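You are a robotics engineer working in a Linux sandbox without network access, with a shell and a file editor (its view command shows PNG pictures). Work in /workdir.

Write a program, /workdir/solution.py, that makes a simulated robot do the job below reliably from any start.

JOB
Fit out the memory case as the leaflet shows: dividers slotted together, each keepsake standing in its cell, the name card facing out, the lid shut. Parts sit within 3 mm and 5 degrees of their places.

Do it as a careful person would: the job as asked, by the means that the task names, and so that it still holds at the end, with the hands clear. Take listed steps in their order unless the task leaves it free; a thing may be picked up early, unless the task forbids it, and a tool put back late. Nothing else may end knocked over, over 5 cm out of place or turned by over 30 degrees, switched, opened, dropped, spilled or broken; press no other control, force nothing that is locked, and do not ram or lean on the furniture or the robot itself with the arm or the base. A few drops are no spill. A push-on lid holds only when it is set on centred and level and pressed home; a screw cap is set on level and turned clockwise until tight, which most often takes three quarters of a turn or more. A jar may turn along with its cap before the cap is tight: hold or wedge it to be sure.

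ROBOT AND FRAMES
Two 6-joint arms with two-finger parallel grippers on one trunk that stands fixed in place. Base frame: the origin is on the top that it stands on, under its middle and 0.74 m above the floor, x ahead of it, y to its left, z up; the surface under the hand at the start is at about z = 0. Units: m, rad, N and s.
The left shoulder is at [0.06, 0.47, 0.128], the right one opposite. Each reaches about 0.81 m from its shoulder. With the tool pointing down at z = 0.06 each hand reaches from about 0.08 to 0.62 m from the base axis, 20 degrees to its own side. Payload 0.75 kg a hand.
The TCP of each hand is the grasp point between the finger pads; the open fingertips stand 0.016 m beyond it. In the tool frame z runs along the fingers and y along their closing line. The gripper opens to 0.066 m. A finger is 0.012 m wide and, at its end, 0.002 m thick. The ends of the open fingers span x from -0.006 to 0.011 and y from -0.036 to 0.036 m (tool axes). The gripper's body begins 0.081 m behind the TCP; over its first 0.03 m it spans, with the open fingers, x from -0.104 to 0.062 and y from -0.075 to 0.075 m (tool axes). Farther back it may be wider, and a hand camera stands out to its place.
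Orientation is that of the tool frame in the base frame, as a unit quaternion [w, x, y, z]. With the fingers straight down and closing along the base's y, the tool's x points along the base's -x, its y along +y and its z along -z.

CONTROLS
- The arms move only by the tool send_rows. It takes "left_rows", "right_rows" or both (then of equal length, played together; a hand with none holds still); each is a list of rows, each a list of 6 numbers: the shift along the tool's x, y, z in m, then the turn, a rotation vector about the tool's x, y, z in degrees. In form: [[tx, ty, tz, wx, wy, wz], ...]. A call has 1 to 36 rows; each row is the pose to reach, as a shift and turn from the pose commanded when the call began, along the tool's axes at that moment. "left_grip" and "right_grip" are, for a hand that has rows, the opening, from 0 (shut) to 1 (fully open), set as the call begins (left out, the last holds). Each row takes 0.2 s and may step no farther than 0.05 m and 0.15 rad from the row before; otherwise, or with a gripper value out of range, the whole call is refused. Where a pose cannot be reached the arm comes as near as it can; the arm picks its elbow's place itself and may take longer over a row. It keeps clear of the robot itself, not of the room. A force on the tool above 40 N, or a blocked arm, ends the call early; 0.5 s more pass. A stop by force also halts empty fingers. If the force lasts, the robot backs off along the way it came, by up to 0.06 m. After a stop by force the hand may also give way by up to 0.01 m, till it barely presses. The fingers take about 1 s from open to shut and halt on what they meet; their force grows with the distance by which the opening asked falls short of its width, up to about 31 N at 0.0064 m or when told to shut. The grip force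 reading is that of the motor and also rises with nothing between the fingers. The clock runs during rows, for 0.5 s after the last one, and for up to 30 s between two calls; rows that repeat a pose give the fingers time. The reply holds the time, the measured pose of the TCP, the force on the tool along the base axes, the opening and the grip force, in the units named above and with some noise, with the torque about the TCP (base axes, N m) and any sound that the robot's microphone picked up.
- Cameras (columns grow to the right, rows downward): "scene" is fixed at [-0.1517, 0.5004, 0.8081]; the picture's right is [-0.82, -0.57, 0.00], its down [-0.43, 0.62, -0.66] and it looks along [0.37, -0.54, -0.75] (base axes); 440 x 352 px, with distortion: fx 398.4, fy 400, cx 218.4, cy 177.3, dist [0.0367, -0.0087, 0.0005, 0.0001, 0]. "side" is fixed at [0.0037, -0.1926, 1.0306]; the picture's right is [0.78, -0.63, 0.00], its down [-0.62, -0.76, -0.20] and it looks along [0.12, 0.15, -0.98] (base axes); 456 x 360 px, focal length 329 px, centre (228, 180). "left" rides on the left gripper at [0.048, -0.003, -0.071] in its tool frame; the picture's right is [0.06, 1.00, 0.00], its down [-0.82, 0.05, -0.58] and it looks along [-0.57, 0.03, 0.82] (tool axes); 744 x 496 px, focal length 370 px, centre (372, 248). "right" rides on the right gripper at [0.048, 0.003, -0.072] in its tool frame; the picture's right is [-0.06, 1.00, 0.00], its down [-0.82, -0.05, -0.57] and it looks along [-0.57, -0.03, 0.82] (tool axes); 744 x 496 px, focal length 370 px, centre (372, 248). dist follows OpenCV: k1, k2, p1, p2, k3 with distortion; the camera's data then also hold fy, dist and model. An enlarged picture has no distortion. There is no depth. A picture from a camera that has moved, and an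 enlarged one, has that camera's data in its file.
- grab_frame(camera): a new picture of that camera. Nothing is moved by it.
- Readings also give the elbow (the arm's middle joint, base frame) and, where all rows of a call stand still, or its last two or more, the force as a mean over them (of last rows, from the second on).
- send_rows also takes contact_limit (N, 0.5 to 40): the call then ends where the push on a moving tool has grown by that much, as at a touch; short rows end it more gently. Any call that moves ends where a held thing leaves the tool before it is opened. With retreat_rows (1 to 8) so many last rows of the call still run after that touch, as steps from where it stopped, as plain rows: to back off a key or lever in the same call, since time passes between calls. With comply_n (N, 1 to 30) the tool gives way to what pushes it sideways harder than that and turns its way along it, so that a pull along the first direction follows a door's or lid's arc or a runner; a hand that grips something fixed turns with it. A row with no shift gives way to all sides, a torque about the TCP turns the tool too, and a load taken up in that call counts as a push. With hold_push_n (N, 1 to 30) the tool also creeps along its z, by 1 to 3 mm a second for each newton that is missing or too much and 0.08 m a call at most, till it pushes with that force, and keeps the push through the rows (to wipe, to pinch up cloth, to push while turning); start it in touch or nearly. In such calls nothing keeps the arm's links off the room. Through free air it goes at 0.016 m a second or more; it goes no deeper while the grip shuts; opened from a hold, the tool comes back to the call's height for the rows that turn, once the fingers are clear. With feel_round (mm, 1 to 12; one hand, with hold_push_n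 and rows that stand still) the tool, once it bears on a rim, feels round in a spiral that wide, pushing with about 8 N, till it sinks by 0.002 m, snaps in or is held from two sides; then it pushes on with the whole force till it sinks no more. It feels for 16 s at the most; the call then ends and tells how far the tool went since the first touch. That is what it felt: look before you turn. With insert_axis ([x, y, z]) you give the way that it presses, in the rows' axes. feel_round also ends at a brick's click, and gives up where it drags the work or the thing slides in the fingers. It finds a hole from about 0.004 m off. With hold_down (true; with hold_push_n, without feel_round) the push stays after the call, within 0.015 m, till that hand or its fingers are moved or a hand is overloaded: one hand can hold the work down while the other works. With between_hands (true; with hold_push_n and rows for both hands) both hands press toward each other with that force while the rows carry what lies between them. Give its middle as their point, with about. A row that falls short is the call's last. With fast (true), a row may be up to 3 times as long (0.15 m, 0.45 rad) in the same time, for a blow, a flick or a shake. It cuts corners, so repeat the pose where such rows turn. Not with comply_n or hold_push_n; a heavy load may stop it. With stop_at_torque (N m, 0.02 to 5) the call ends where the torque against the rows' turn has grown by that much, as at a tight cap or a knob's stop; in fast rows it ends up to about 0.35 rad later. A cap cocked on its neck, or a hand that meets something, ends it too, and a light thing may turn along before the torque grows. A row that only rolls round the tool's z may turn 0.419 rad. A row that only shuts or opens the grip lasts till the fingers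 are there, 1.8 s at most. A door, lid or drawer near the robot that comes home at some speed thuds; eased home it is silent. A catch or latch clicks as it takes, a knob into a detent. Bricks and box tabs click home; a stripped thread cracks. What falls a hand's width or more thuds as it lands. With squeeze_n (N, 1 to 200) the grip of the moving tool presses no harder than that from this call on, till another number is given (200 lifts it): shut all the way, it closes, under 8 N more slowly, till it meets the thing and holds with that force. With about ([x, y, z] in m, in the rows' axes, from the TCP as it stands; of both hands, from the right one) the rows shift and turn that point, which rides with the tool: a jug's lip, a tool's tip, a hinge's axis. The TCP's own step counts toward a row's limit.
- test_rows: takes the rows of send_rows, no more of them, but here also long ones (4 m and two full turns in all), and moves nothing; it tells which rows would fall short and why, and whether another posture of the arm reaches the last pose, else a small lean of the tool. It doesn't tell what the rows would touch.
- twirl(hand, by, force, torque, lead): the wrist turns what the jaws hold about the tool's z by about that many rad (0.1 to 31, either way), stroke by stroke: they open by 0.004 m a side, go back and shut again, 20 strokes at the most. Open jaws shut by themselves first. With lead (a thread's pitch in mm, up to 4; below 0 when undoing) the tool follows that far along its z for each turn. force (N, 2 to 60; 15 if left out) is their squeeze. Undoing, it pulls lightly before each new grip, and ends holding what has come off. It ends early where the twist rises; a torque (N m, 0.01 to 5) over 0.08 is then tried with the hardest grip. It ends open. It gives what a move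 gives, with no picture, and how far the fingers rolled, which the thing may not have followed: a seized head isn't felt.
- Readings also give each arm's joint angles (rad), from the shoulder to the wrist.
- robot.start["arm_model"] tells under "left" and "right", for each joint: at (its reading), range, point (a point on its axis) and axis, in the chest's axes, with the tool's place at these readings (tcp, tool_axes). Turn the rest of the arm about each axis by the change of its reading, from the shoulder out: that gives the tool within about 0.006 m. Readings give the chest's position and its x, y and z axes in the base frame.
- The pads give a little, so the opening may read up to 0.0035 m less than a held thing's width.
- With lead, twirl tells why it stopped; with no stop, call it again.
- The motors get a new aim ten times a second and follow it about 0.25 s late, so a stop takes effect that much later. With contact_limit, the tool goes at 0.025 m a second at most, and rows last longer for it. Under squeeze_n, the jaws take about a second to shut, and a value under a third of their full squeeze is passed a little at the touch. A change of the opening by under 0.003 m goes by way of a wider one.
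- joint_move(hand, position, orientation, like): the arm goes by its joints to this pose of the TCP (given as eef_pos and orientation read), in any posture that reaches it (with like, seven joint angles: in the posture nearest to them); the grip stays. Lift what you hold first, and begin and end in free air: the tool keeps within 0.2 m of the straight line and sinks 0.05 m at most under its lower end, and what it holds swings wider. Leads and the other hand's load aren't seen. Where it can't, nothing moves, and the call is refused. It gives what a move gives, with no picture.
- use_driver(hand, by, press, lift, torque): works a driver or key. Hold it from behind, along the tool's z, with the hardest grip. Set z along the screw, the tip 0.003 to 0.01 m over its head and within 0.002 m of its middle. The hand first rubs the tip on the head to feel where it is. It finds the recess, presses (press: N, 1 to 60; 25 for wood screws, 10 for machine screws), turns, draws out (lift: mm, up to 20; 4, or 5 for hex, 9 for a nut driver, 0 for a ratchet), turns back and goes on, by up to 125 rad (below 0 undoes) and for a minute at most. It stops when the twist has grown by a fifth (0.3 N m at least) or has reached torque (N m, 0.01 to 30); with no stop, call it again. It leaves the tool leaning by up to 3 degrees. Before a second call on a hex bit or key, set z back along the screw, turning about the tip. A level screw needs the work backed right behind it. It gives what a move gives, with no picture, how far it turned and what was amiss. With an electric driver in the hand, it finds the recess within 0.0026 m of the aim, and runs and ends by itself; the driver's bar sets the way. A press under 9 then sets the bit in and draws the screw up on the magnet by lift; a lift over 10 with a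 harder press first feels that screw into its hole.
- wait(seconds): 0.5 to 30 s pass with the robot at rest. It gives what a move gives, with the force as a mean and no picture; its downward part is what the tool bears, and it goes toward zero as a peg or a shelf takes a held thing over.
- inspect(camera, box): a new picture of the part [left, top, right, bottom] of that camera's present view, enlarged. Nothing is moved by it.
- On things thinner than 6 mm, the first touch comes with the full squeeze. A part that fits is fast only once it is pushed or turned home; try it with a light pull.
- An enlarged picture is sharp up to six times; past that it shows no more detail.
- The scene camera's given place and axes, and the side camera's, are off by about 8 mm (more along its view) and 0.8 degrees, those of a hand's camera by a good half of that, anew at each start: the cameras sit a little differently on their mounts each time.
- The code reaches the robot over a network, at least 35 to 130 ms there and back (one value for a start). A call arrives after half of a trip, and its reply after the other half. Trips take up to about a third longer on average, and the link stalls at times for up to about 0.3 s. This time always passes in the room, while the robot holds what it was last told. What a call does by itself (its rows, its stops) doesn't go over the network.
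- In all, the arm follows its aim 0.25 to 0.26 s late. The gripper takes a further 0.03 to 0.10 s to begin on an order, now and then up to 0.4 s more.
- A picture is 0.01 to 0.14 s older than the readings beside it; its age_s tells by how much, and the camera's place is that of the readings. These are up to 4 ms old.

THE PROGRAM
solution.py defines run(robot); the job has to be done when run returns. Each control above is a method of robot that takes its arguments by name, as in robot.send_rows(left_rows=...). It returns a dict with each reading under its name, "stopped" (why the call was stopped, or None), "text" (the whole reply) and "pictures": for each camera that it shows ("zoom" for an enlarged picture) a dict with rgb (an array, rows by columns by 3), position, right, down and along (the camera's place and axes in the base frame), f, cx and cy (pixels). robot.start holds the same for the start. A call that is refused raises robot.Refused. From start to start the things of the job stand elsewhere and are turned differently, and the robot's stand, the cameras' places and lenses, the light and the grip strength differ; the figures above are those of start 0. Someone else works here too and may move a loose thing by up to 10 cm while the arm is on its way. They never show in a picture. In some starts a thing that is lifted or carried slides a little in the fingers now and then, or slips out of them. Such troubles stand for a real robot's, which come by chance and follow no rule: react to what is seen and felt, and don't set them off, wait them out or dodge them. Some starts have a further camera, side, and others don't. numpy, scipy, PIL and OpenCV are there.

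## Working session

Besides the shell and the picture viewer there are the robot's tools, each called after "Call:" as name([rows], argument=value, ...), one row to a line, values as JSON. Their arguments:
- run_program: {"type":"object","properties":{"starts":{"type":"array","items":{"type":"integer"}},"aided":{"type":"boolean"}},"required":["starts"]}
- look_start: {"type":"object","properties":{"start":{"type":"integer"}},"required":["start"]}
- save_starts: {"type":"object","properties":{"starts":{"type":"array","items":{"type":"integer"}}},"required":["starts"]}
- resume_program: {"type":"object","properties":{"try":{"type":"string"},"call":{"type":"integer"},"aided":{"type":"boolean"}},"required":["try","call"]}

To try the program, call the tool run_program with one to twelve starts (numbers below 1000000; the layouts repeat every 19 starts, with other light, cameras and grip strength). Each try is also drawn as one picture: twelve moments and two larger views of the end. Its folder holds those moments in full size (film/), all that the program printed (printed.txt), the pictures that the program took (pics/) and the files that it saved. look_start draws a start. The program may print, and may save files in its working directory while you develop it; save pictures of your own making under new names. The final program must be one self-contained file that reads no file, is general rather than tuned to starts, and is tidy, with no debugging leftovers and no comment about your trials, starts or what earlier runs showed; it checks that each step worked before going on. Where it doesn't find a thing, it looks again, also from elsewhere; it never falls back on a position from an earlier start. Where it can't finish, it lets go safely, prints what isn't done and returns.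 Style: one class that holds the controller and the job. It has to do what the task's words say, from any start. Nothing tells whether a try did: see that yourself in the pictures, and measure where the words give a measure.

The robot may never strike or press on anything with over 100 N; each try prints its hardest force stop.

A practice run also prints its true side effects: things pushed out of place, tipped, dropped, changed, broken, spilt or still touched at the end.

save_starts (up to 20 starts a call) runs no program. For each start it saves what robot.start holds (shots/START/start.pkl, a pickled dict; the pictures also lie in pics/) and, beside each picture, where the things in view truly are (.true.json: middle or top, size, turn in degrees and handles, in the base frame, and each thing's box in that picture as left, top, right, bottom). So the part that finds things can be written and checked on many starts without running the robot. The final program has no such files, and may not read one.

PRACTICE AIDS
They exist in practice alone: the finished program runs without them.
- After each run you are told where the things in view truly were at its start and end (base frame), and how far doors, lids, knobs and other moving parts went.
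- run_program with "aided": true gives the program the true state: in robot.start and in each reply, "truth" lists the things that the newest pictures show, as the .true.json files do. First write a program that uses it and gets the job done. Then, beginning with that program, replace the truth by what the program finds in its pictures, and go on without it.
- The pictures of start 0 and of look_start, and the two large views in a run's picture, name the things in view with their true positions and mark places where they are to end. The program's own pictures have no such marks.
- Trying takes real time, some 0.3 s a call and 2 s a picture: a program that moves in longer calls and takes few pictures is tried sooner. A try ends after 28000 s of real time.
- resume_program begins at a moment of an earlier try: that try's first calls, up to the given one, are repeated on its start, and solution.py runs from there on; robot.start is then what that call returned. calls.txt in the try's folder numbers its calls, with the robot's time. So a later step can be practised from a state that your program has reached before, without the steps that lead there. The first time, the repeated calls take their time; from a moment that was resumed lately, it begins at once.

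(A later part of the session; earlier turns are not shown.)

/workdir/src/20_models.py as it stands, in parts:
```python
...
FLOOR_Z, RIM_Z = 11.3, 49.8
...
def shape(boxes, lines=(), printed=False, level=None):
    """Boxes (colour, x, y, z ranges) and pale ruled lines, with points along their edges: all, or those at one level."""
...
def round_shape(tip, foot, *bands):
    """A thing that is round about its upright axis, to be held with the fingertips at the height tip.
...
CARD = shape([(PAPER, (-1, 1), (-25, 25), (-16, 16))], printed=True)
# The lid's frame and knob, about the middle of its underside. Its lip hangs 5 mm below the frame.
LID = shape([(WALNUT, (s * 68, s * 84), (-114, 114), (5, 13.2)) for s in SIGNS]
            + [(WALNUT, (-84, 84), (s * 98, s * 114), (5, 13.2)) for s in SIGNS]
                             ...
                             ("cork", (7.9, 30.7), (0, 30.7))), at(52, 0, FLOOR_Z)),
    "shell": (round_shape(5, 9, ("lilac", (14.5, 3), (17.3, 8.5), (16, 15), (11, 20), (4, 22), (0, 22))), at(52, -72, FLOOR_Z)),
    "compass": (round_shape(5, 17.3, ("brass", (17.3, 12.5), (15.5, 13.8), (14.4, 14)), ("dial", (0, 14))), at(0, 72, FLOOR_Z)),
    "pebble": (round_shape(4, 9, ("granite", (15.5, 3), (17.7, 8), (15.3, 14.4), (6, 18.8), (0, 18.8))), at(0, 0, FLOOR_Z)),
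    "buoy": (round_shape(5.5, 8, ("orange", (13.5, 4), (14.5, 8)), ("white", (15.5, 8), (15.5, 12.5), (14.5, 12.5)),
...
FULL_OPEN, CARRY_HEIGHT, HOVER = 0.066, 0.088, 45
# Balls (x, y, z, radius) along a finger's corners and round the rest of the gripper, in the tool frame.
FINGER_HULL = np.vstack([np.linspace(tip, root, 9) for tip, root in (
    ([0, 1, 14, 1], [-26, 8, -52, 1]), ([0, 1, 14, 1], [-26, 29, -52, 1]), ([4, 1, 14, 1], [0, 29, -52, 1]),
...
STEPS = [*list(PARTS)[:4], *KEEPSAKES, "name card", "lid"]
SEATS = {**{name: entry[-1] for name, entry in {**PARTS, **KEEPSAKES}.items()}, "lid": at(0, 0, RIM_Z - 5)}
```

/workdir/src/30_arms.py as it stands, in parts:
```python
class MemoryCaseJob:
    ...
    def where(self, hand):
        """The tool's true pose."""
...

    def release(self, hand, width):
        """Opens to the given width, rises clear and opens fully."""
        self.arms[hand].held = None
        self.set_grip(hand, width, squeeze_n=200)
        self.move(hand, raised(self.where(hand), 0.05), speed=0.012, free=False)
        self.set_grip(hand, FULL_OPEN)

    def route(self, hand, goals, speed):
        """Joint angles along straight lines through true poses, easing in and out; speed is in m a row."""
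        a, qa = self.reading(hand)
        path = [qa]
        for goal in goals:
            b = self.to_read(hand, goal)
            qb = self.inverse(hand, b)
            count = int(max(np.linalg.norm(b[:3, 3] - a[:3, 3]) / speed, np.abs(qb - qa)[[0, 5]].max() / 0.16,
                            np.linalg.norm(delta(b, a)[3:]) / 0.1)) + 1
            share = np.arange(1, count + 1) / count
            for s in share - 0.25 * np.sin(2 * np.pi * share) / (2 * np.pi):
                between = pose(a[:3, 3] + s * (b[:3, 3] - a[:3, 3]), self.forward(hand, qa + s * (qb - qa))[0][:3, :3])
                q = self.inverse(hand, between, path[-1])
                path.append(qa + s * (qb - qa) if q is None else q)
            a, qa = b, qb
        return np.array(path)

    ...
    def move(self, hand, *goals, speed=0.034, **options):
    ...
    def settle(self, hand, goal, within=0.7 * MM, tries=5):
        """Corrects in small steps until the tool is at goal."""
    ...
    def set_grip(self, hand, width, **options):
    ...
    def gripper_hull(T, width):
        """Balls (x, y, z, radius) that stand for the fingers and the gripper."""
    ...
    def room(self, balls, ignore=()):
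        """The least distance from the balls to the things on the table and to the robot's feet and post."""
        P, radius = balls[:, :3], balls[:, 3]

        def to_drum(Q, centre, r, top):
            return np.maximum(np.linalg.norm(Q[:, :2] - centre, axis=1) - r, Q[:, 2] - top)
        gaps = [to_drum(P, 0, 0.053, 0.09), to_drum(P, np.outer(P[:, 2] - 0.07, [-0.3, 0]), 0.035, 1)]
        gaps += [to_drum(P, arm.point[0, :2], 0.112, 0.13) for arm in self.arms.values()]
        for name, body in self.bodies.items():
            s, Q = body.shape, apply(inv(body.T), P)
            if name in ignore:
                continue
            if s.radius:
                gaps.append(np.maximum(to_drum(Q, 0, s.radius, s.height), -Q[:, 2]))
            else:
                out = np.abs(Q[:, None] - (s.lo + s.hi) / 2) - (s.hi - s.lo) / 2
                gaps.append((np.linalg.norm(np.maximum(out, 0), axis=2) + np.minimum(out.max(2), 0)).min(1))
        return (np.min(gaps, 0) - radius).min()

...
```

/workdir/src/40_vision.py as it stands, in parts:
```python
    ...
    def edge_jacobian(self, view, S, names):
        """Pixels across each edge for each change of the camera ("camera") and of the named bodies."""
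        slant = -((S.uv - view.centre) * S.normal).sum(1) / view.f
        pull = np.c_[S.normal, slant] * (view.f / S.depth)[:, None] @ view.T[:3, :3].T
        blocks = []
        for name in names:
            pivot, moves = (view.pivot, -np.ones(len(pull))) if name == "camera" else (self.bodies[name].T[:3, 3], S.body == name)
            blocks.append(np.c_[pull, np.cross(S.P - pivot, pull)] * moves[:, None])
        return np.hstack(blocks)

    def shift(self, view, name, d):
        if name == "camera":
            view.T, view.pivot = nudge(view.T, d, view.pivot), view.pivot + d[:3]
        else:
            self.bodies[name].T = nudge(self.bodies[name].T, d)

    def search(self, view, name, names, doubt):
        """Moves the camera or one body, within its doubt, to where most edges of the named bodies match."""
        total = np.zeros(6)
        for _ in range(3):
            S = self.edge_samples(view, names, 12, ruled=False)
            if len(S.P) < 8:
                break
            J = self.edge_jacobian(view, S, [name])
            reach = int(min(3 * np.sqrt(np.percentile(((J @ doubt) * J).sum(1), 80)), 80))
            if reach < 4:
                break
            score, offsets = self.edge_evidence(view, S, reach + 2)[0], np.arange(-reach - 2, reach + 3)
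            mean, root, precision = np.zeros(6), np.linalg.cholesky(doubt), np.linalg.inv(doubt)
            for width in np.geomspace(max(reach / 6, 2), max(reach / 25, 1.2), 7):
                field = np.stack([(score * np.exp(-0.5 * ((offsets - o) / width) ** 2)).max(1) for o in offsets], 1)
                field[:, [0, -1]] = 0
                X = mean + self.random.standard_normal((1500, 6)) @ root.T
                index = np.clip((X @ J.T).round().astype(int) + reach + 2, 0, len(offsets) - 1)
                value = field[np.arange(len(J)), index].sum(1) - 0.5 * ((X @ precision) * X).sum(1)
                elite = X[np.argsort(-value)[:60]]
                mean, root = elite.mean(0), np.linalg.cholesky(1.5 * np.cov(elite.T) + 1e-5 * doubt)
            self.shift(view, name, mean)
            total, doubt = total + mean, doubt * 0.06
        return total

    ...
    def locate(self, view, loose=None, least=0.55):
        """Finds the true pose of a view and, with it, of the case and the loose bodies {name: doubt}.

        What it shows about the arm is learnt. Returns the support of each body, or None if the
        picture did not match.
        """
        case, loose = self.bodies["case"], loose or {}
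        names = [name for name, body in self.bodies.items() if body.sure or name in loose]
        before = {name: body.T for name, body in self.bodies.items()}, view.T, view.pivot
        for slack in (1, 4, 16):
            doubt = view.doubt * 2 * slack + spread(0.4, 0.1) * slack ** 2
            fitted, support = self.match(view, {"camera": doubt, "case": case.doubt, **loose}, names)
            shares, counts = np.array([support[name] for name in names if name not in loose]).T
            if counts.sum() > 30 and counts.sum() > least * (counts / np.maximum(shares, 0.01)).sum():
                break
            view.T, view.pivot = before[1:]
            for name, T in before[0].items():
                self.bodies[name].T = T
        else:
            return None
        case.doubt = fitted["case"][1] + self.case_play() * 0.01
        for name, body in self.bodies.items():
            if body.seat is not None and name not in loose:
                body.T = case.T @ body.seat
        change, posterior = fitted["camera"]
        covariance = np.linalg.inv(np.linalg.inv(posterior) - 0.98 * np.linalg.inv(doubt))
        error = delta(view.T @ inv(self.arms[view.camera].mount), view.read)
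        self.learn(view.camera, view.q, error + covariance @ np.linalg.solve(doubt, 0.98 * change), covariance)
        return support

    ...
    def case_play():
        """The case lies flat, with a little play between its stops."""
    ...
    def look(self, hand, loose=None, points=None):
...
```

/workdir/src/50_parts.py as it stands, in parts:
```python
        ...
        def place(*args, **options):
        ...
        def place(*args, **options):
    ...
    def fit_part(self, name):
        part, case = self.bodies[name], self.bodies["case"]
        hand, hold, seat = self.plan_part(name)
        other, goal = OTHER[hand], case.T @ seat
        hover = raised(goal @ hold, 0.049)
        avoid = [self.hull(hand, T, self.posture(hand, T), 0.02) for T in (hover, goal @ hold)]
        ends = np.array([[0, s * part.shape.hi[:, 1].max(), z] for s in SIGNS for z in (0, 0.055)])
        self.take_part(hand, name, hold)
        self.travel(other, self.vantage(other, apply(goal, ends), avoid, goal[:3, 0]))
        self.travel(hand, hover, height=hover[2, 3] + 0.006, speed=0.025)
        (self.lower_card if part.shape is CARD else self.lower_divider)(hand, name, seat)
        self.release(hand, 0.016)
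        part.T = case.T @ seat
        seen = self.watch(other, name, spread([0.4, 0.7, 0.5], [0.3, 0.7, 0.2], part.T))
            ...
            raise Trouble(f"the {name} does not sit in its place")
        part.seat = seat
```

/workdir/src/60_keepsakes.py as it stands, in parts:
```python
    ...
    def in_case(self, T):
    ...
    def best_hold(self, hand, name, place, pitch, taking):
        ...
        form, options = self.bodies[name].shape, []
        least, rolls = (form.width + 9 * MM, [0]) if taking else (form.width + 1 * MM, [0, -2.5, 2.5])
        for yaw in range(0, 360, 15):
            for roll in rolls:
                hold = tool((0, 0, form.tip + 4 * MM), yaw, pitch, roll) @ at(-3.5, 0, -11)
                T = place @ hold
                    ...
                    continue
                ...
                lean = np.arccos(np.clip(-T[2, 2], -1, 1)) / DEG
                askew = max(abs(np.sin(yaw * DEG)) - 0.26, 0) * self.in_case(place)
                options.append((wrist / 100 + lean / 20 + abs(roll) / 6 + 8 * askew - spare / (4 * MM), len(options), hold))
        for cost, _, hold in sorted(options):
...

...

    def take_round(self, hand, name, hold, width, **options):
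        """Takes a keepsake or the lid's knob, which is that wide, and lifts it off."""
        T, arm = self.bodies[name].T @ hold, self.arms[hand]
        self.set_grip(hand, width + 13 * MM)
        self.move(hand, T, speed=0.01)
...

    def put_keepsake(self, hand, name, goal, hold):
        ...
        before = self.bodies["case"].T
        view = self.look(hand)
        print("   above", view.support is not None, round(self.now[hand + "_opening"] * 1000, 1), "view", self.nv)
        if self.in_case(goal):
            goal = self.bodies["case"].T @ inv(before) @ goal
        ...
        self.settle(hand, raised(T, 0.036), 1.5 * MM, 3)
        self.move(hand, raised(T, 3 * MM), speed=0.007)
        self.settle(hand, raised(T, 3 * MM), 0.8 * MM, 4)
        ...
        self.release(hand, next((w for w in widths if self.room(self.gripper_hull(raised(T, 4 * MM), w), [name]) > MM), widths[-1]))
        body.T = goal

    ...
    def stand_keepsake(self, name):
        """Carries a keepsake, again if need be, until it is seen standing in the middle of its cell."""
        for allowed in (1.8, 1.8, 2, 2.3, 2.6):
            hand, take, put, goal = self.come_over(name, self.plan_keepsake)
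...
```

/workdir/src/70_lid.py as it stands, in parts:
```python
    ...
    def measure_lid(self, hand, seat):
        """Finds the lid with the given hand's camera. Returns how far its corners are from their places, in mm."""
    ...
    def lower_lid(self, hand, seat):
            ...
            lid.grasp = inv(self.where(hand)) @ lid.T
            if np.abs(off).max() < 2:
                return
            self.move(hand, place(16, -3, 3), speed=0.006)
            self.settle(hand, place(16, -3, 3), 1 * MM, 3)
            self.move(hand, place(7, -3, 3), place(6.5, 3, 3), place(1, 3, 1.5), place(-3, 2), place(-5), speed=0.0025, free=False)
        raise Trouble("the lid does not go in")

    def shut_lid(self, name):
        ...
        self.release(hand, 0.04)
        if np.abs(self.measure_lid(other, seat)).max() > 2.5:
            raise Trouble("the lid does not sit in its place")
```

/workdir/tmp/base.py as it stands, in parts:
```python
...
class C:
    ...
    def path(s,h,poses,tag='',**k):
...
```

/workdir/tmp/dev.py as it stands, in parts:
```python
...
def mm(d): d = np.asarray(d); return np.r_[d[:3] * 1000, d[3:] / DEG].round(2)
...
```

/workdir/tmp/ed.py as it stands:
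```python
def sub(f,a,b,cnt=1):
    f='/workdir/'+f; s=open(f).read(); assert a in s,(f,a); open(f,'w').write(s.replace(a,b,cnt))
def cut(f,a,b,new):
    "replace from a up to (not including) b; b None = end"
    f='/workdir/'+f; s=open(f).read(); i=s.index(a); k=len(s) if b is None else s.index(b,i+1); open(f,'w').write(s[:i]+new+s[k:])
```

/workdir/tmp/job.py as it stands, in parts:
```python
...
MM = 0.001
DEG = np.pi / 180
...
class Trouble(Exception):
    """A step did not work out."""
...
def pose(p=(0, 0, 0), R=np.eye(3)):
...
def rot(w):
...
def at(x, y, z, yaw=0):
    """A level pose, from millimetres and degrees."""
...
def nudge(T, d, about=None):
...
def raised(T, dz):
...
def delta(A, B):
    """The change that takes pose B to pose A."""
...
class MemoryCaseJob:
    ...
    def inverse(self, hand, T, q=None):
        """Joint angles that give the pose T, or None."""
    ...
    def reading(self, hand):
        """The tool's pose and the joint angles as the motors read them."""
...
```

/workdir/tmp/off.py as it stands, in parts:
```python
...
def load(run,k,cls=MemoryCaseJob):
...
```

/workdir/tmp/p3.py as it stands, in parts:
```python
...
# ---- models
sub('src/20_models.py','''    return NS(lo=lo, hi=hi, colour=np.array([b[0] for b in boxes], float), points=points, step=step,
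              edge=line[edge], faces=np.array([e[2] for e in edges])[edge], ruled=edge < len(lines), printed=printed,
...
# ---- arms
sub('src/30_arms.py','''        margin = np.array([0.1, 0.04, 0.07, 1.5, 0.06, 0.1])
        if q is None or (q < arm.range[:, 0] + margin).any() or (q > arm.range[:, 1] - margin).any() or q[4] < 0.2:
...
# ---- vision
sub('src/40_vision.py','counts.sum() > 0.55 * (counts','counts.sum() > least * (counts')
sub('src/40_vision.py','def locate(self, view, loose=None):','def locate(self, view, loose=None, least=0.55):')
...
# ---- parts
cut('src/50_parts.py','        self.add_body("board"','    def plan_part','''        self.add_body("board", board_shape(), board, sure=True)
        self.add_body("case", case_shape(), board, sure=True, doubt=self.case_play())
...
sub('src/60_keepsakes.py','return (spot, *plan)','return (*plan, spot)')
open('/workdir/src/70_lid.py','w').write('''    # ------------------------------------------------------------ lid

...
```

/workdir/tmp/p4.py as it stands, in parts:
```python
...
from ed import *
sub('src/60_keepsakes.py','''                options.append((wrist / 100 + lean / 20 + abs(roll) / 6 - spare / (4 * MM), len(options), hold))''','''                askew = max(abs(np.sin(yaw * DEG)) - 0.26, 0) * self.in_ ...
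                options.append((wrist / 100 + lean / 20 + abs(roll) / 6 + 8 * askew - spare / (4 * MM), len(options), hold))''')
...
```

View /workdir/tmp/a.png

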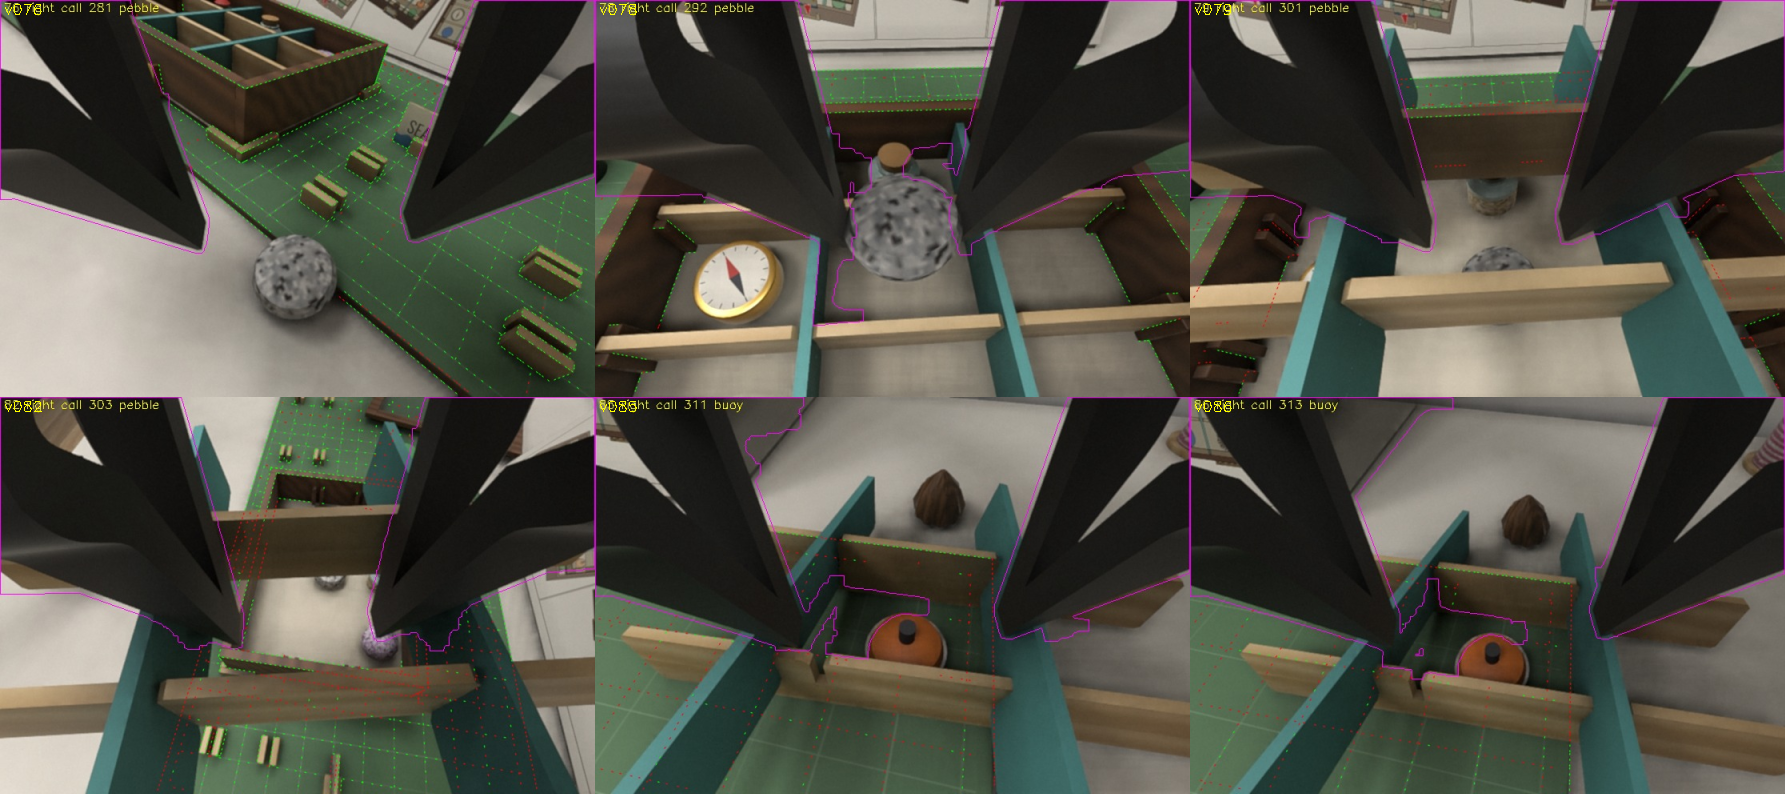

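```bash
cd /workdir && grep -A400 "^lighthouse" runs/015_start0/printed.txt | grep -v "above" | cut -c1-130 | head -70; python3 - <<'EOF'
import sys; sys.path.insert(0,'/workdir/tmp')
from off import *
f,log=pickle.load(open('/workdir/runs/015_start6/log.pkl','rb'))
for n,k,a,r in log:
    if 530<=n<=545 and k=='send_rows':
        t=[t for t in r.get('truth',[]) if 'lid' in t['name'] or 'case' in t['name']]
        print(n,len(a.get('left_rows',[])),r.get('left_eef_pos'),r.get('left_orientation'),r.get('left_ft_force'),[(x['centre'],x['tilt'],x['yaw']) for x in t])
EOF
python3 tmp/mont.py tmp/a.png 3 0.8 runs/015_start0/v086.jpg runs/015_start0/v087.jpg runs/015_start0/v089.jpg runs/015_start6/v123.jpg runs/015_start6/v124.jpg runs/015_start6/v126.jpg
```

```text
lighthouse call 143 t 208.5
   sight v52 moved 0.7 [1006.84, 1.87, 1.0, -174.42] ([-0.4, 0.4, -0.1], 'tilt', 16) 
   sight v53 moved 0.1 [1011.33, 1.91, 1.0, -214.72] ([-0.4, 0.3, -0.1], 'tilt', 16) 
   grasp 20.7 of 20.8 12.7 [-0.51 -0.15  0.09 -0.05  0.16  0.09] call 153
   put [-0.29  0.03 -0.91  0.2  -0.06 -0.  ] [4.5, 9.7, 9.6] call 165
   sight v55 moved 1.1 [918.99, 1.7, 1.0, -131.51] ([0.2, 0.5, 0.0], 'tilt', 0) 
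   off 1.1
sand jar call 169 t 242.9
   sight v56 moved 0.6 [1487.9, 2.51, 1.0, 344.85] ([-0.3, -0.2, 0.0], 'tilt', 0) 
   sight v57 moved 0.1 [1450.49, 2.48, 1.0, 344.33] ([-0.3, -0.2, 0.0], 'tilt', 0) 
   grasp 26.0 of 26.4 13.4 [ 0.35  0.38  0.22  0.06  0.   -0.04] call 180
   put [ 0.65 -0.12  0.19  0.18 -0.31 -0.05] [-1.5, -3.0, 4.8] call 187
   sight v59 moved 0.1 [1149.26, 1.98, 1.0, -92.67] ([0.0, -0.3, 0.0], 'tilt', 0) 
   off 0.1
shell call 191 t 269.8
   sight v60 moved 0.3 [2192.01, 2.88, 1.0, 933.2] ([-0.1, -0.0, 0.0], 'tilt', 0) 
   sight v61 moved 0.1 [2116.76, 2.88, 1.0, 919.57] ([0.0, 0.0, 0.0], 'tilt', 0) 
   grasp 33.7 of 34.6 13.0 [-0.14 -1.46  0.64 -0.23 -0.09  0.06] call 202
   put [ 1.14 -0.22  0.34 -0.04 -0.08  0.1 ] [5.5, -11.4, 0.4] call 210
   sight v63 moved 1.6 [2135.32, 2.73, 1.0, 579.43] ([-0.3, -0.2, 0.0], 'tilt', 0) 
   off 1.7
compass call 214 t 302.6
   sight v64 moved 0.3 [2228.85, 2.41, 1.0, 1410.57] ([-0.4, -0.2, 0.0], 'tilt', 0) 
   sight v65 moved 0.0 [2184.95, 2.39, 1.0, 1395.83] ([-0.4, -0.2, 0.0], 'tilt', 0) 
   grasp 33.4 of 34.6 13.5 [ 0.73  0.26  1.03  0.14 -0.51 -0.03] call 225
   put [ 0.72 -0.13 -0.4   0.01 -0.1   0.08] [2.1, 6.5, 6.9] call 236
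   sight v67 moved 1.2 [1516.08, 1.63, 1.0, -486.0] ([0.1, 0.6, 0.0], 'tilt', 0) 
   off 1.1
pebble call 240 t 339.2
   sight v68 moved 1.3 [1725.06, 2.04, 1.0, -23.84] ([-0.5, -0.4, 0.2], 'tilt', 17) 
   sight v69 moved 0.2 [1793.77, 2.2, 1.0, -73.53] ([-0.7, -0.3, 0.1], 'tilt', 17) 
   grasp 34.5 of 35.4 14.4 [ 0.15 -0.39  0.97  0.02 -0.12 -0.19] call 247
   put [-0.29  0.93 -0.78  0.2  -0.06  0.08] [-0.7, -0.8, 5.0] call 255
   sight v71 moved 1.6 [2383.54, 2.82, 1.0, 982.44] ([0.2, 0.5, 0.0], 'tilt', 0) 
   off 1.2
buoy call 259 t 366.5
   sight v72 moved 0.3 [1789.37, 2.65, 1.0, 222.1] ([-0.2, 0.0, 0.0], 'tilt', 0) 
   sight v73 moved 0.1 [1724.76, 2.61, 1.0, 233.34] ([-0.2, 0.1, 0.0], 'tilt', 0) 
   grasp 29.7 of 31.0 13.5 [-0.09  0.67  0.69  0.24 -0.08  0.01] call 270
   put [ 0.3  -0.5  -0.08 -0.02 -0.08 -0.1 ] [-1.3, -2.3, 7.8] call 276
   sight v75 moved 1.1 [1627.85, 2.39, 1.0, 142.89] ([-0.2, 0.2, 0.0], 'tilt', 0) 
   off 1.1
reel call 280 t 393.1
   sight v76 moved 0.3 [2220.17, 2.64, 1.0, 156.88] ([-0.2, -0.1, 0.0], 'tilt', 0) 
   sight v77 moved 0.1 [2227.95, 2.67, 1.0, 162.44] ([-0.2, -0.0, 0.0], 'tilt', 0) 
   grasp 26.0 of 30.2 14.4 [-0.15  0.51 -0.97  0.11  0.11 -0.22] call 287
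   put [-0.17  0.45 -0.29 -0.11 -0.04  0.04] [3.2, 10.3, 3.7] call 293
   sight v79 moved 1.7 [2060.3, 2.47, 1.0, 92.59] ([-0.5, -0.0, 0.0], 'tilt', 0) 
   off 1.4
larch cone call 297 t 416.4
   sight v80 moved 0.5 [1326.8, 2.24, 1.0, 408.99] ([0.2, -0.2, 0.0], 'tilt', 0) 
   sight v81 moved 0.1 [1282.5, 2.22, 1.0, 302.86] ([0.2, -0.1, 0.0], 'tilt', 0) 
   grasp 28.6 of 30.0 13.3 [ 0.16  0.56 -0.08  0.09  0.16  0.09] call 305
   put [ 2.14 -0.4  -0.03  0.11 -0.41 -0.02] [-2.1, -7.3, 2.7] call 315
   sight v83 moved 0.9 [1261.43, 2.15, 1.0, 186.81] ([0.5, 0.2, 0.0], 'tilt', 0) 
   off 0.9
film tub call 319 t 445.3
   sight v84 moved 0.5 [2115.35, 2.34, 1.0, 49.8] ([0.2, 0.7, 0.0], 'tilt', 0) 
   sight v85 moved 0.2 [2108.65, 2.38, 1.0, 32.26] ([-0.0, 0.6, 0.0], 'tilt', 0) 
   grasp 30.1 of 32.4 12.9 [ 0.56 -0.68 -0.5  -0.04 -0.06  0.24] call 330
   put [ 0.28 -0.64  0.06 -0.31  0.03  0.02] [4.7, -17.7, 1.6] call 338
   sight v87 moved 3.3 [2312.16, 2.64, 1.0, 69.81] ([-0.2, 0.2, 0.0], 'tilt', 0) UNLOCATED
   off 3.2
   sight v88 moved 0.2 [2186.84, 2.68, 1.0, 5.8] ([-0.1, 0.3, 0.0], 'tilt', 0) UNLOCATED
   sight v89 moved 1.6 [2083.51, 2.57, 1.0, 4.42] ([-0.2, -1.2, 0.0], 'tilt', 0) 
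   grasp 29.9 of 32.4 13.3 [ 1.17  0.47  2.68  0.16  0.04 -0.16] call 353
   put [-0.43  1.18  0.24  0.46 -0.18 -0.14] [-2.1, -2.4, 6.5] call 365
   sight v91 moved 1.0 [2341.97, 2.85, 1.0, 11.49] ([-0.4, -0.5, 0.0], 'tilt', 0) 
   off 1.4
name card call 369 t 514.8
530 3 [0.4237, 0.3295, 0.0444] [-0.033, 0.089, 0.995, -0.027] [1.0, -0.2, -6.6] [([0.419, 0.329, 0.031], 2, -14.0)]
531 22 [0.2701, -0.0087, 0.0929] [-0.022, 0.686, 0.728, 0.006] [-5.5, 11.7, -3.3] [([0.267, -0.011, 0.08], 1, -89.0), ([0.262, -0.016, 0.028], 0, -90.0)]
532 0 [0.2706, -0.0098, 0.0935] [-0.021, 0.686, 0.727, 0.006] [-4.9, 11.8, -3.1] [([0.268, -0.012, 0.08], 1, -89.0), ([0.262, -0.016, 0.028], 0, -90.0)]
535 2 [0.2657, -0.0152, 0.0881] [-0.025, 0.687, 0.726, -0.024] [-0.2, -4.4, 1.3] [([0.262, -0.018, 0.075], 2, -90.0), ([0.262, -0.016, 0.028], 0, -90.0)]
536 14 [0.273, -0.0135, 0.0754] [-0.013, 0.688, 0.726, -0.002] [-3.7, 10.9, 0.4] [([0.27, -0.016, 0.063], 2, -90.0), ([0.262, -0.016, 0.028], 0, -90.0)]
539 3 [0.2725, -0.0103, 0.0865] [-0.021, 0.691, 0.723, 0.013] [0.4, 0.3, -5.7] [([0.27, -0.013, 0.074], 3, -90.0), ([0.262, -0.016, 0.028], 0, -90.0)]
540 1 [0.2702, -0.0116, 0.0914] [-0.024, 0.69, 0.723, 0.008] [-0.2, 0.8, -7.0] [([0.267, -0.014, 0.079], 3, -90.0), ([0.262, -0.016, 0.028], 0, -90.0)]
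541 1 [0.2701, -0.0117, 0.0911] [-0.024, 0.691, 0.723, 0.007] [5.9, -15.3, -2.1] [([0.267, -0.014, 0.078], 3, -90.0), ([0.262, -0.016, 0.028], 0, -90.0)]
542 16 [0.2674, -0.0146, 0.0719] [-0.027, 0.689, 0.724, -0.014] [5.7, -15.1, 0.0] [([0.264, -0.017, 0.059], 0, -90.0), ([0.262, -0.016, 0.028], 0, -90.0)]
545 1 [0.2688, -0.0144, 0.0727] [-0.023, 0.692, 0.721, -0.017] [5.4, -13.7, -0.1] [([0.264, -0.017, 0.059], 0, -90.0), ([0.262, -0.016, 0.028], 0, -90.0)]
```

View /workdir/tmp/a.png

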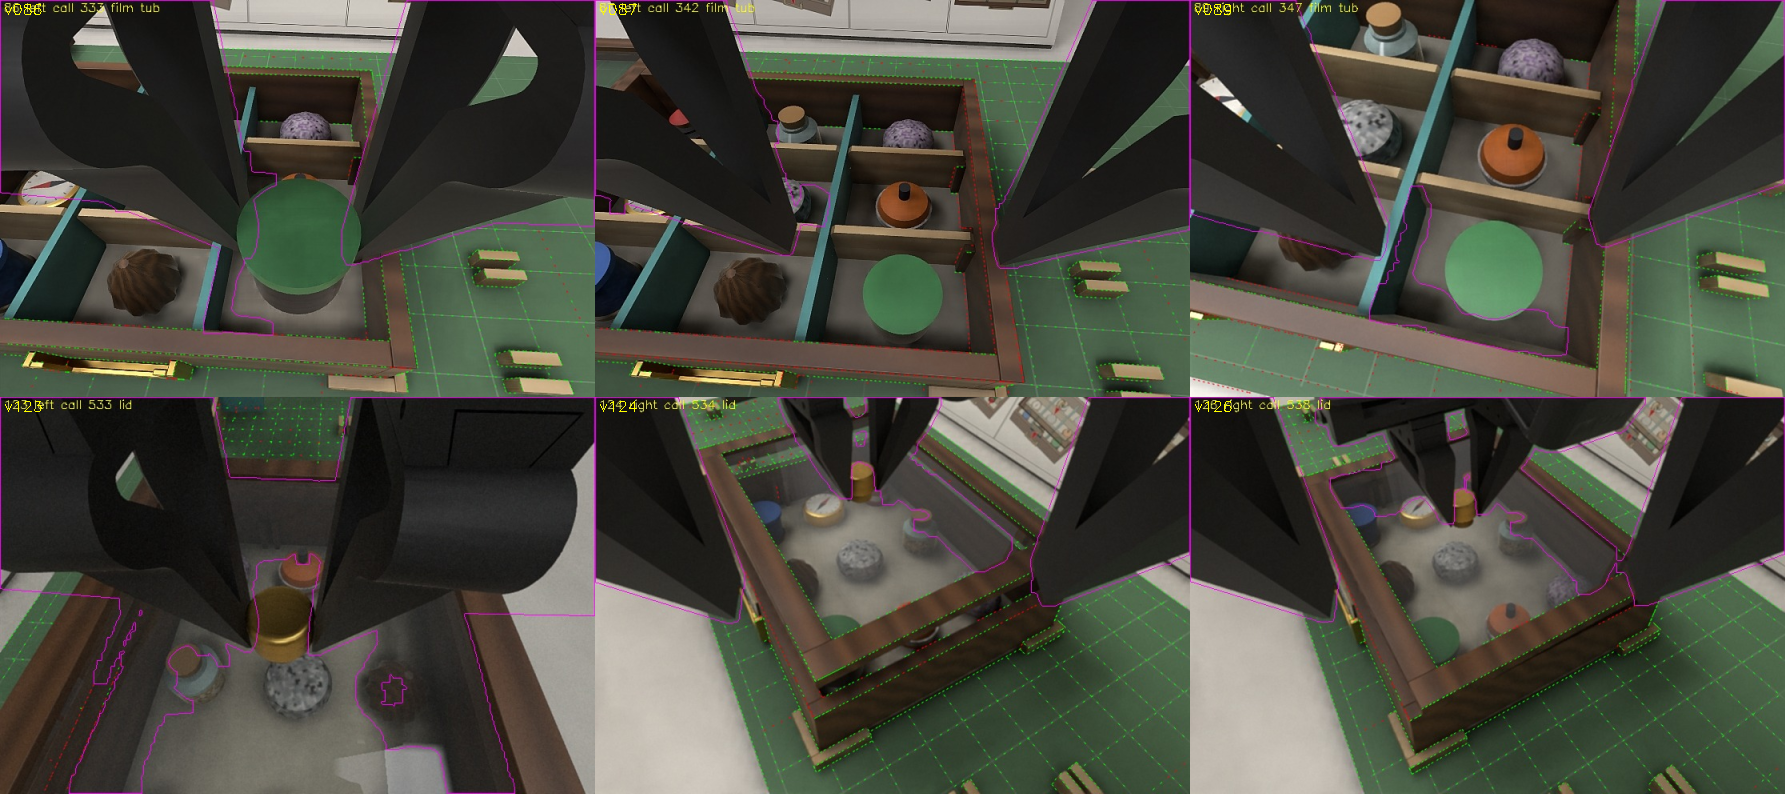

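```bash
cd /workdir && python3 - <<'EOF'
import sys; sys.path.insert(0,'/workdir/tmp')
from off import *
f,log=pickle.load(open('/workdir/runs/015_start6/log.pkl','rb'))
j,v=load('015_start6',124); arm=j.arms['left']; print('sag',arm.sag*1e3,'stick',arm.stick*1e3); aim=arm.aim
print('read',j.reading('left')[1]*1e3, j.reading('left')[0][:3,3]*1e3)
for n,k,a,r in log:
    if 535<=n<=542 and 'left_rows' in a:
        for row in a['left_rows']:
            T=aim@pose(row[:3],rot(np.array(row[3:])*DEG)); print('   ',n,(j.inverse('left',T)*1e3).round(0),(T[:3,3]*1e3).round(1))
        aim=T; j.now=r; print('read  ',(j.reading('left')[1]*1e3).round(0),(j.reading('left')[0][:3,3]*1e3).round(1))
EOF
```

```text
sag [  2.6    -5.377 -11.305 -10.738   4.362   8.433] stick [ 2.269 14.491  8.09   5.462  0.5    5.971]
read [1155.399  676.104  999.97     5.042 1508.254 -358.315] [270.535  -9.642  93.492]
    535 [1149.  687. 1001.   34. 1499. -372.] [268.8 -11.9  87.7]
    535 [1143.  688. 1005.   68. 1485. -389.] [266.4 -14.9  86.1]
read   [1146.  679. 1014.   62. 1477. -378.] [265.7 -15.1  88.1]
    536 [1145.  690. 1014.   64. 1475. -384.] [266.1 -14.9  82.6]
    536 [1143.  692. 1020.   69. 1466. -390.] [266.4 -15.   79.6]
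    536 [1142.  693. 1024.   72. 1460. -395.] [266.2 -15.2  77.4]
    536 [1138.  662. 1030.   65. 1457. -398.] [269.4 -14.4  92.5]
    536 [1134.  658. 1037.   65. 1454. -402.] [271.1 -12.7  92.3]
    536 [1130.  654. 1044.   65. 1451. -407.] [272.8 -10.9  92.2]
    536 [1127.  652. 1049.   65. 1449. -410.] [274.1  -9.7  92.1]
    536 [1135.  683. 1047.   52. 1447. -392.] [272.2  -9.7  75.8]
    536 [1139.  686. 1051.   43. 1444. -386.] [271.9  -9.4  72.9]
    536 [1141.  689. 1050.   37. 1441. -383.] [271.9  -9.9  71.8]
    536 [1147.  694. 1035.   26. 1441. -375.] [272.5 -13.4  73.5]
    536 [1153.  699. 1033.   15. 1440. -367.] [271.8 -14.1  71.4]
    536 [1156.  702. 1031.   21. 1439. -365.] [269.6 -15.6  70.4]
    536 [1158.  705. 1030.   21. 1438. -362.] [268.6 -16.6  69.4]
read   [1151.  689. 1037.   13. 1439. -368.] [272.9 -13.5  75.4]
    539 [1157.  678. 1004.   -4. 1466. -366.] [274.2 -16.1  91.2]
    539 [1160.  679.  986.   -7. 1495. -367.] [272.9 -14.9  95.8]
    539 [1162.  683.  973.   -9. 1516. -367.] [271.8 -13.9  97.8]
read   [1158.  691.  997.   -8. 1503. -368.] [272.5 -10.2  86.5]
    540 [1158.  667.  970.    9. 1520. -373.] [270.2 -14.7 106.9]
read   [1158.  691.  980.    4. 1521. -368.] [270.2 -11.4  91.4]
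    541 [1158.  666.  988.    9. 1516. -373.] [269.3 -11.9 102.3]
read   [1158.  691.  982.    5. 1518. -369.] [270.1 -11.6  91. ]
    542 [1159.  686.  987.    4. 1515. -365.] [269.7 -11.5  92.2]
    542 [1159.  688.  994.    4. 1508. -366.] [269.7 -11.3  89. ]
    542 [1158.  690. 1002.    4. 1499. -366.] [269.6 -11.   85.4]
    542 [1158.  691. 1008.    4. 1492. -366.] [269.6 -10.9  83. ]
    542 [1158.  691. 1013.    4. 1487. -366.] [269.5 -10.8  81.8]
    542 [1164.  703.  993.    4. 1492. -354.] [268.  -15.1  81.1]
    542 [1169.  708.  985.    4. 1495. -350.] [266.2 -16.8  81. ]
    542 [1173.  712.  978.    4. 1498. -346.] [264.5 -18.5  80.8]
    542 [1176.  715.  973.    4. 1500. -343.] [263.3 -19.7  80.7]
    542 [1168.  692.  995.   16. 1489. -362.] [264.3 -17.1  86.3]
    542 [1164.  689. 1004.   25. 1479. -367.] [264.6 -17.1  85.3]
    542 [1161.  691. 1010.   31. 1472. -371.] [264.7 -16.9  82.3]
    542 [1155.  680. 1021.   42. 1461. -378.] [265.7 -16.6  85. ]
    542 [1149.  678. 1032.   53. 1450. -386.] [266.4 -16.   83.1]
    542 [1147.  676. 1038.   47. 1445. -388.] [268.5 -14.6  82. ]
    542 [1144.  675. 1044.   47. 1440. -391.] [269.5 -13.6  80.9]
read   [1149.  700. 1031.   47. 1450. -380.] [267.4 -14.5  71.8]
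```

```bash
cd /workdir && cat > tmp/p5.py <<'EOF'
import sys; sys.path.insert(0,'/workdir/tmp')
from ed import *
sub('src/20_models.py','''FINGER_HULL = np.vstack([np.linspace(tip, root, 9) for tip, root in (''','''FINGER_HULL = np.vstack([tip + np.outer(np.r_[0:0.6:0.045, 0.7, 0.85, 1], np.subtract(root, tip)) for tip, root in (''')
sub('src/20_models.py','round_shape(5, 9, ("lilac"','round_shape(5.5, 9, ("lilac"')
sub('src/20_models.py','round_shape(5, 17.3,','round_shape(6, 17.3,')
sub('src/20_models.py','round_shape(4, 9, ("granite"','round_shape(5, 9, ("granite"')
sub('src/20_models.py','at(0, 0, RIM_Z - 5)','at(0, 0, RIM_Z - 6.3)')
sub('src/20_models.py',' Its lip hangs 5 mm below the frame.',' Its lip hangs 6 mm below the frame.')
sub('src/20_models.py','(5, 13.2)','(6.3, 13.2)',2)
cut('src/30_arms.py','    def release(','    def route','''    def release(self, hand, width):
        """Opens to the given width, rises clear and opens fully. Fingers that open against something draw back first."""
        self.arms[hand].held = None
        reached = self.set_grip(hand, width, squeeze_n=200)
        if reached < width - 1 * MM:
            self.set_grip(hand, reached - 2.2 * MM)
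        self.move(hand, raised(self.where(hand), 0.05), speed=0.012, free=False)
        self.set_grip(hand, FULL_OPEN)
        self.bodies["case"].doubt = self.case_play()

''')
sub('src/40_vision.py','''            pivot, moves = (view.pivot, -np.ones(len(pull))) if name == "camera" else (self.bodies[name].T[:3, 3], S.body == name)
''','''            if name == "camera":
                pivot, moves = view.pivot, -np.ones(len(pull))
            else:
                pivot, moves = self.bodies[name].T[:3, 3], np.isin(S.body, [name] + self.seated() * (name == "case"))
''')
sub('src/40_vision.py','''            self.bodies[name].T = nudge(self.bodies[name].T, d)
''','''            self.bodies[name].T = nudge(self.bodies[name].T, d)
            for rider in self.seated():
                self.bodies[rider].T = self.bodies["case"].T @ self.bodies[rider].seat

    def seated(self):
        return [name for name, body in self.bodies.items() if body.seat is not None]
''')
sub('src/40_vision.py','''        for name, body in self.bodies.items():
            if body.seat is not None and name not in loose:
                body.T = case.T @ body.seat
''','')
sub('src/40_vision.py','''"case": case.doubt, **loose}''','''"case": case.doubt + (slack - 1) / 3 * self.case_play(), **loose}''')
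sub('src/50_parts.py','        part.seat = seat\n','        part.seat, part.sure = seat, part.shape is not CARD\n')
sub('src/60_keepsakes.py','''        least, rolls = (form.width + 9 * MM, [0]) if taking else (form.width + 1 * MM, [0, -2.5, 2.5])''','''        least, rolls = (form.width + 3 * MM, [0, -2.5, 2.5]) if self.in_case(place) else (form.width + 9 * MM, [0])''')
sub('src/60_keepsakes.py','''    def take_round(''','''    def opening_for(self, name, T, width):
        """How wide the fingers may open round a thing of that width, with the tool at T."""
        widths = width + np.array([13, 10, 8, 6, 4.5]) * MM
        return next((w for w in widths if self.room(self.gripper_hull(T, w), [name, "board"]) > 1.5 * MM), widths[-1])

    def take_round(''')
sub('src/60_keepsakes.py','self.set_grip(hand, width + 13 * MM)','self.set_grip(hand, self.opening_for(name, T, width))')
cut('src/60_keepsakes.py','        self.move(hand, raised(T, 3 * MM), speed=0.007)','        body.T = goal','''        for _ in range(3):
            self.move(hand, raised(T, 3 * MM), speed=0.007)
            self.settle(hand, raised(T, 3 * MM), 0.8 * MM, 3)
            self.move(hand, raised(T, -1.5 * MM), speed=0.003, free=False)
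            print("   put", mm(delta(self.where(hand), T)), self.now[hand + "_ft_force"], "call", self.robot.n)
            if np.linalg.norm(delta(self.where(hand), T)[:2]) < 1.1 * MM:
                break
        self.release(hand, self.opening_for(name, self.where(hand), body.shape.width))
''')
sub('src/60_keepsakes.py','(1.8, 1.8, 2, 2.3, 2.6)','(2, 2, 2.2, 2.4, 2.6)')
cut('src/70_lid.py','            self.move(hand, place(16, -3, 3)','        raise Trouble("the lid does not go in")','''            self.move(hand, place(18, -3, 3), speed=0.006)
            self.settle(hand, place(18, -3, 3), 1 * MM, 3)
            self.move(hand, place(3, -3, 3), speed=0.003, free=False)
            self.move(hand, place(1, 4, 3), place(-2, 3, 1), place(-4), speed=0.002, free=False)
''')
sub('src/70_lid.py','''            self.look(hand)
            lid.T = self.where(hand) @ lid.grasp
''','')
sub('src/70_lid.py','''            if np.abs(off).max() < 2:''','''            if np.abs(off[:, 2]).max() < 1.8 and np.abs(off).max() < 2.6:''')
sub('src/70_lid.py','''        if np.abs(self.measure_lid(other, seat)).max() > 2.5:''','''        if np.abs(self.measure_lid(other, seat)).max() > 2.8:''')
EOF
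python3 tmp/p5.py; python3 build.py; export OMP_NUM_THREADS=1 OPENBLAS_NUM_THREADS=1; (python3 tmp/t10.py 0 2 6 18 > tmp/o0.txt 2>&1 & python3 tmp/t10.py 3 11 13 15 > tmp/o1.txt 2>&1; wait); sort -n tmp/o0.txt tmp/o1.txt | cut -c45-
```

```text
righ r p-0 | ligh r p-0 75>0 r2 | sand r p-0 30>0 | shel l p-0 -45>-45 VIA[145.  50.] r p14 60>0 r-2 | comp r p-0 15>0 | pebb r p-0 45>0 | buoy r p-14 15>0 | reel r p-0 30>0 | larc r p-0 30>0 | film l p-0 -90>0 | name r p-0 | lid l p-0 y-45 [-0.17 -0.23  0.17] 31
righ r p-0 | ligh r p14 150>0 r2 | sand r p-0 -30>0 | shel l p14 0>-45 VIA[145.   0.] r p14 45>0 r-2 | comp r p-0 30>0 r2 | pebb r p-0 75>0 | buoy r p-0 30>0 | reel r p-0 30>0 | larc l p7 -45>0 | film r p-0 45>0 | name r p-0 | lid l p-0 y-45 [-0.18 -0.21  0.17] 40
igh r p-0 | ligh r p-0 45>0 | sand r p-0 0>0 | shel r p20 45>30 VIA[ 145. -170.] r p-0 30>0 | comp r p-0 0>0 | pebb r p-0 75>0 | buoy r p-0 15>0 | reel r p-0 15>0 | larc r p-0 15>0 | film r p-0 165>0 | name r p-0 | lid l p14 y-45 [-0.19 -0.21  0.17] 41
righ r p-0 | ligh r p-35 180>-75 VIA[145. -50.] r p-0 45>0 r2 | sand r p-0 75>0 | shel r p-0 30>0 | comp r p14 -15>0 r2 | pebb r p-0 45>0 | buoy r p-0 15>0 | reel r p-0 30>0 | larc r p-0 15>0 | film l p-0 -45>0 | name r p-0 | lid l p-0 y-75 [-0.17 -0.23  0.17] 28
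igh r p-0 | ligh r p-0 60>0 | sand r p-0 0>0 | shel l p14 -45>-45 VIA[145.  50.] r p14 45>0 r-2 | comp r p-0 -45>0 | pebb r p-0 45>0 | buoy r p-0 15>0 | reel r p-0 75>0 | larc r p-0 45>0 | film r p-0 30>0 | name r p-0 | lid l p14 y-45 [-0.19 -0.21  0.17] 38
righ r p-0 | ligh r p-0 90>0 r2 | sand r p-0 45>0 | shel r p-0 45>0 | comp r p-0 90>0 | pebb r p-0 30>0 | buoy r p-0 30>0 | reel r p14 105>165 | larc r p-0 75>0 | film l p-0 -45>0 | name r p-0 | lid l p-0 y-45 [-0.17 -0.23  0.17] 25
righ r p-0 | ligh r p-7 -75>180 | sand r p-0 45>0 | shel l p-0 -45>-45 VIA[145.  50.] r p14 60>0 r-2 | comp r p-0 30>0 | pebb r p-0 45>0 | buoy r p-0 15>0 | reel r p-0 60>0 | larc r p-0 75>0 | film r p-0 90>0 | name r p-0 | lid l p-0 y-45 [-0.17 -0.23  0.17] 36
righ r p-0 | ligh r p-35 0>-135 VIA[-160.  -70.] r p7 90>15 | sand r p-0 -45>0 | shel r p-0 60>0 | comp r p-0 75>0 | pebb r p-0 30>0 | buoy r p-0 45>0 | reel r p7 15>15 | larc r p-0 90>0 | film l p-0 -45>0 | name r p-0 | lid l p-0 y-60 [-0.19 -0.21  0.17] 25
```

```bash
cd /workdir && python3 - <<'EOF'
import sys; sys.path.insert(0,'/workdir/tmp')
from ed import *
sub('src/60_keepsakes.py','[0, -2.5, 2.5]','[0, -2.5, 2.5, -5, 5]')
sub('src/60_keepsakes.py','''        for yaw in range(0, 360, 15):
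            for roll in rolls:''','''        for yaw in range(0, 360, 15):
            askew = max(abs(np.sin(yaw * DEG)) - 0.26, 0) * self.in_case(place)
            for roll in rolls if askew < 0.5 else []:''')
sub('src/60_keepsakes.py','''                askew = max(abs(np.sin(yaw * DEG)) - 0.26, 0) * self.in_case(place)
                options''','''                options''')
EOF
python3 build.py; export OMP_NUM_THREADS=1 OPENBLAS_NUM_THREADS=1; (python3 tmp/t10.py 0 2  > tmp/o0.txt 2>&1 & python3 tmp/t10.py 3 11 > tmp/o1.txt 2>&1; wait); sort -n tmp/o0.txt tmp/o1.txt | cut -c45-; python3 build.py tmp/dev.py tmp/aid.py tmp/e7.py
```

```text
righ r p-0 | ligh r p-0 75>0 r2 | sand r p-0 30>0 | shel l p-0 -45>-45 VIA[145.  50.] r p14 60>0 r-2 | comp r p-0 15>0 | pebb r p-0 45>0 | buoy r p-14 15>0 | reel r p-0 30>0 | larc r p-0 30>0 | film l p-0 -90>0 | name r p-0 | lid l p-0 y-45 [-0.17 -0.23  0.17] 36
righ r p-0 | ligh r p14 150>0 r2 | sand r p-0 -30>0 | shel l p14 0>-45 VIA[145.   0.] r p14 45>0 r-2 | comp r p-0 30>0 r2 | pebb r p-0 75>0 | buoy r p-0 30>0 | reel r p-0 30>0 | larc l p7 -45>0 | film r p-0 45>0 | name r p-0 | lid l p-0 y-45 [-0.18 -0.21  0.17] 45
igh r p-0 | ligh r p-0 45>0 | sand r p-0 0>0 | shel r p20 45>30 VIA[ 145. -170.] r p-0 30>0 | comp r p-0 0>0 | pebb r p-0 75>0 | buoy r p-0 15>0 | reel r p-0 15>0 | larc r p-0 15>0 | film r p-0 165>0 | name r p-0 | lid l p14 y-45 [-0.19 -0.21  0.17] 39
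igh r p-0 | ligh r p-0 60>0 | sand r p-0 0>0 | shel l p14 -45>-45 VIA[145.  50.] r p14 45>0 r-2 | comp r p-0 -45>0 | pebb r p-0 45>0 | buoy r p-0 15>0 | reel r p-0 75>0 | larc r p-0 45>0 | film r p-0 30>0 | name r p-0 | lid l p14 y-45 [-0.19 -0.21  0.17] 40
```

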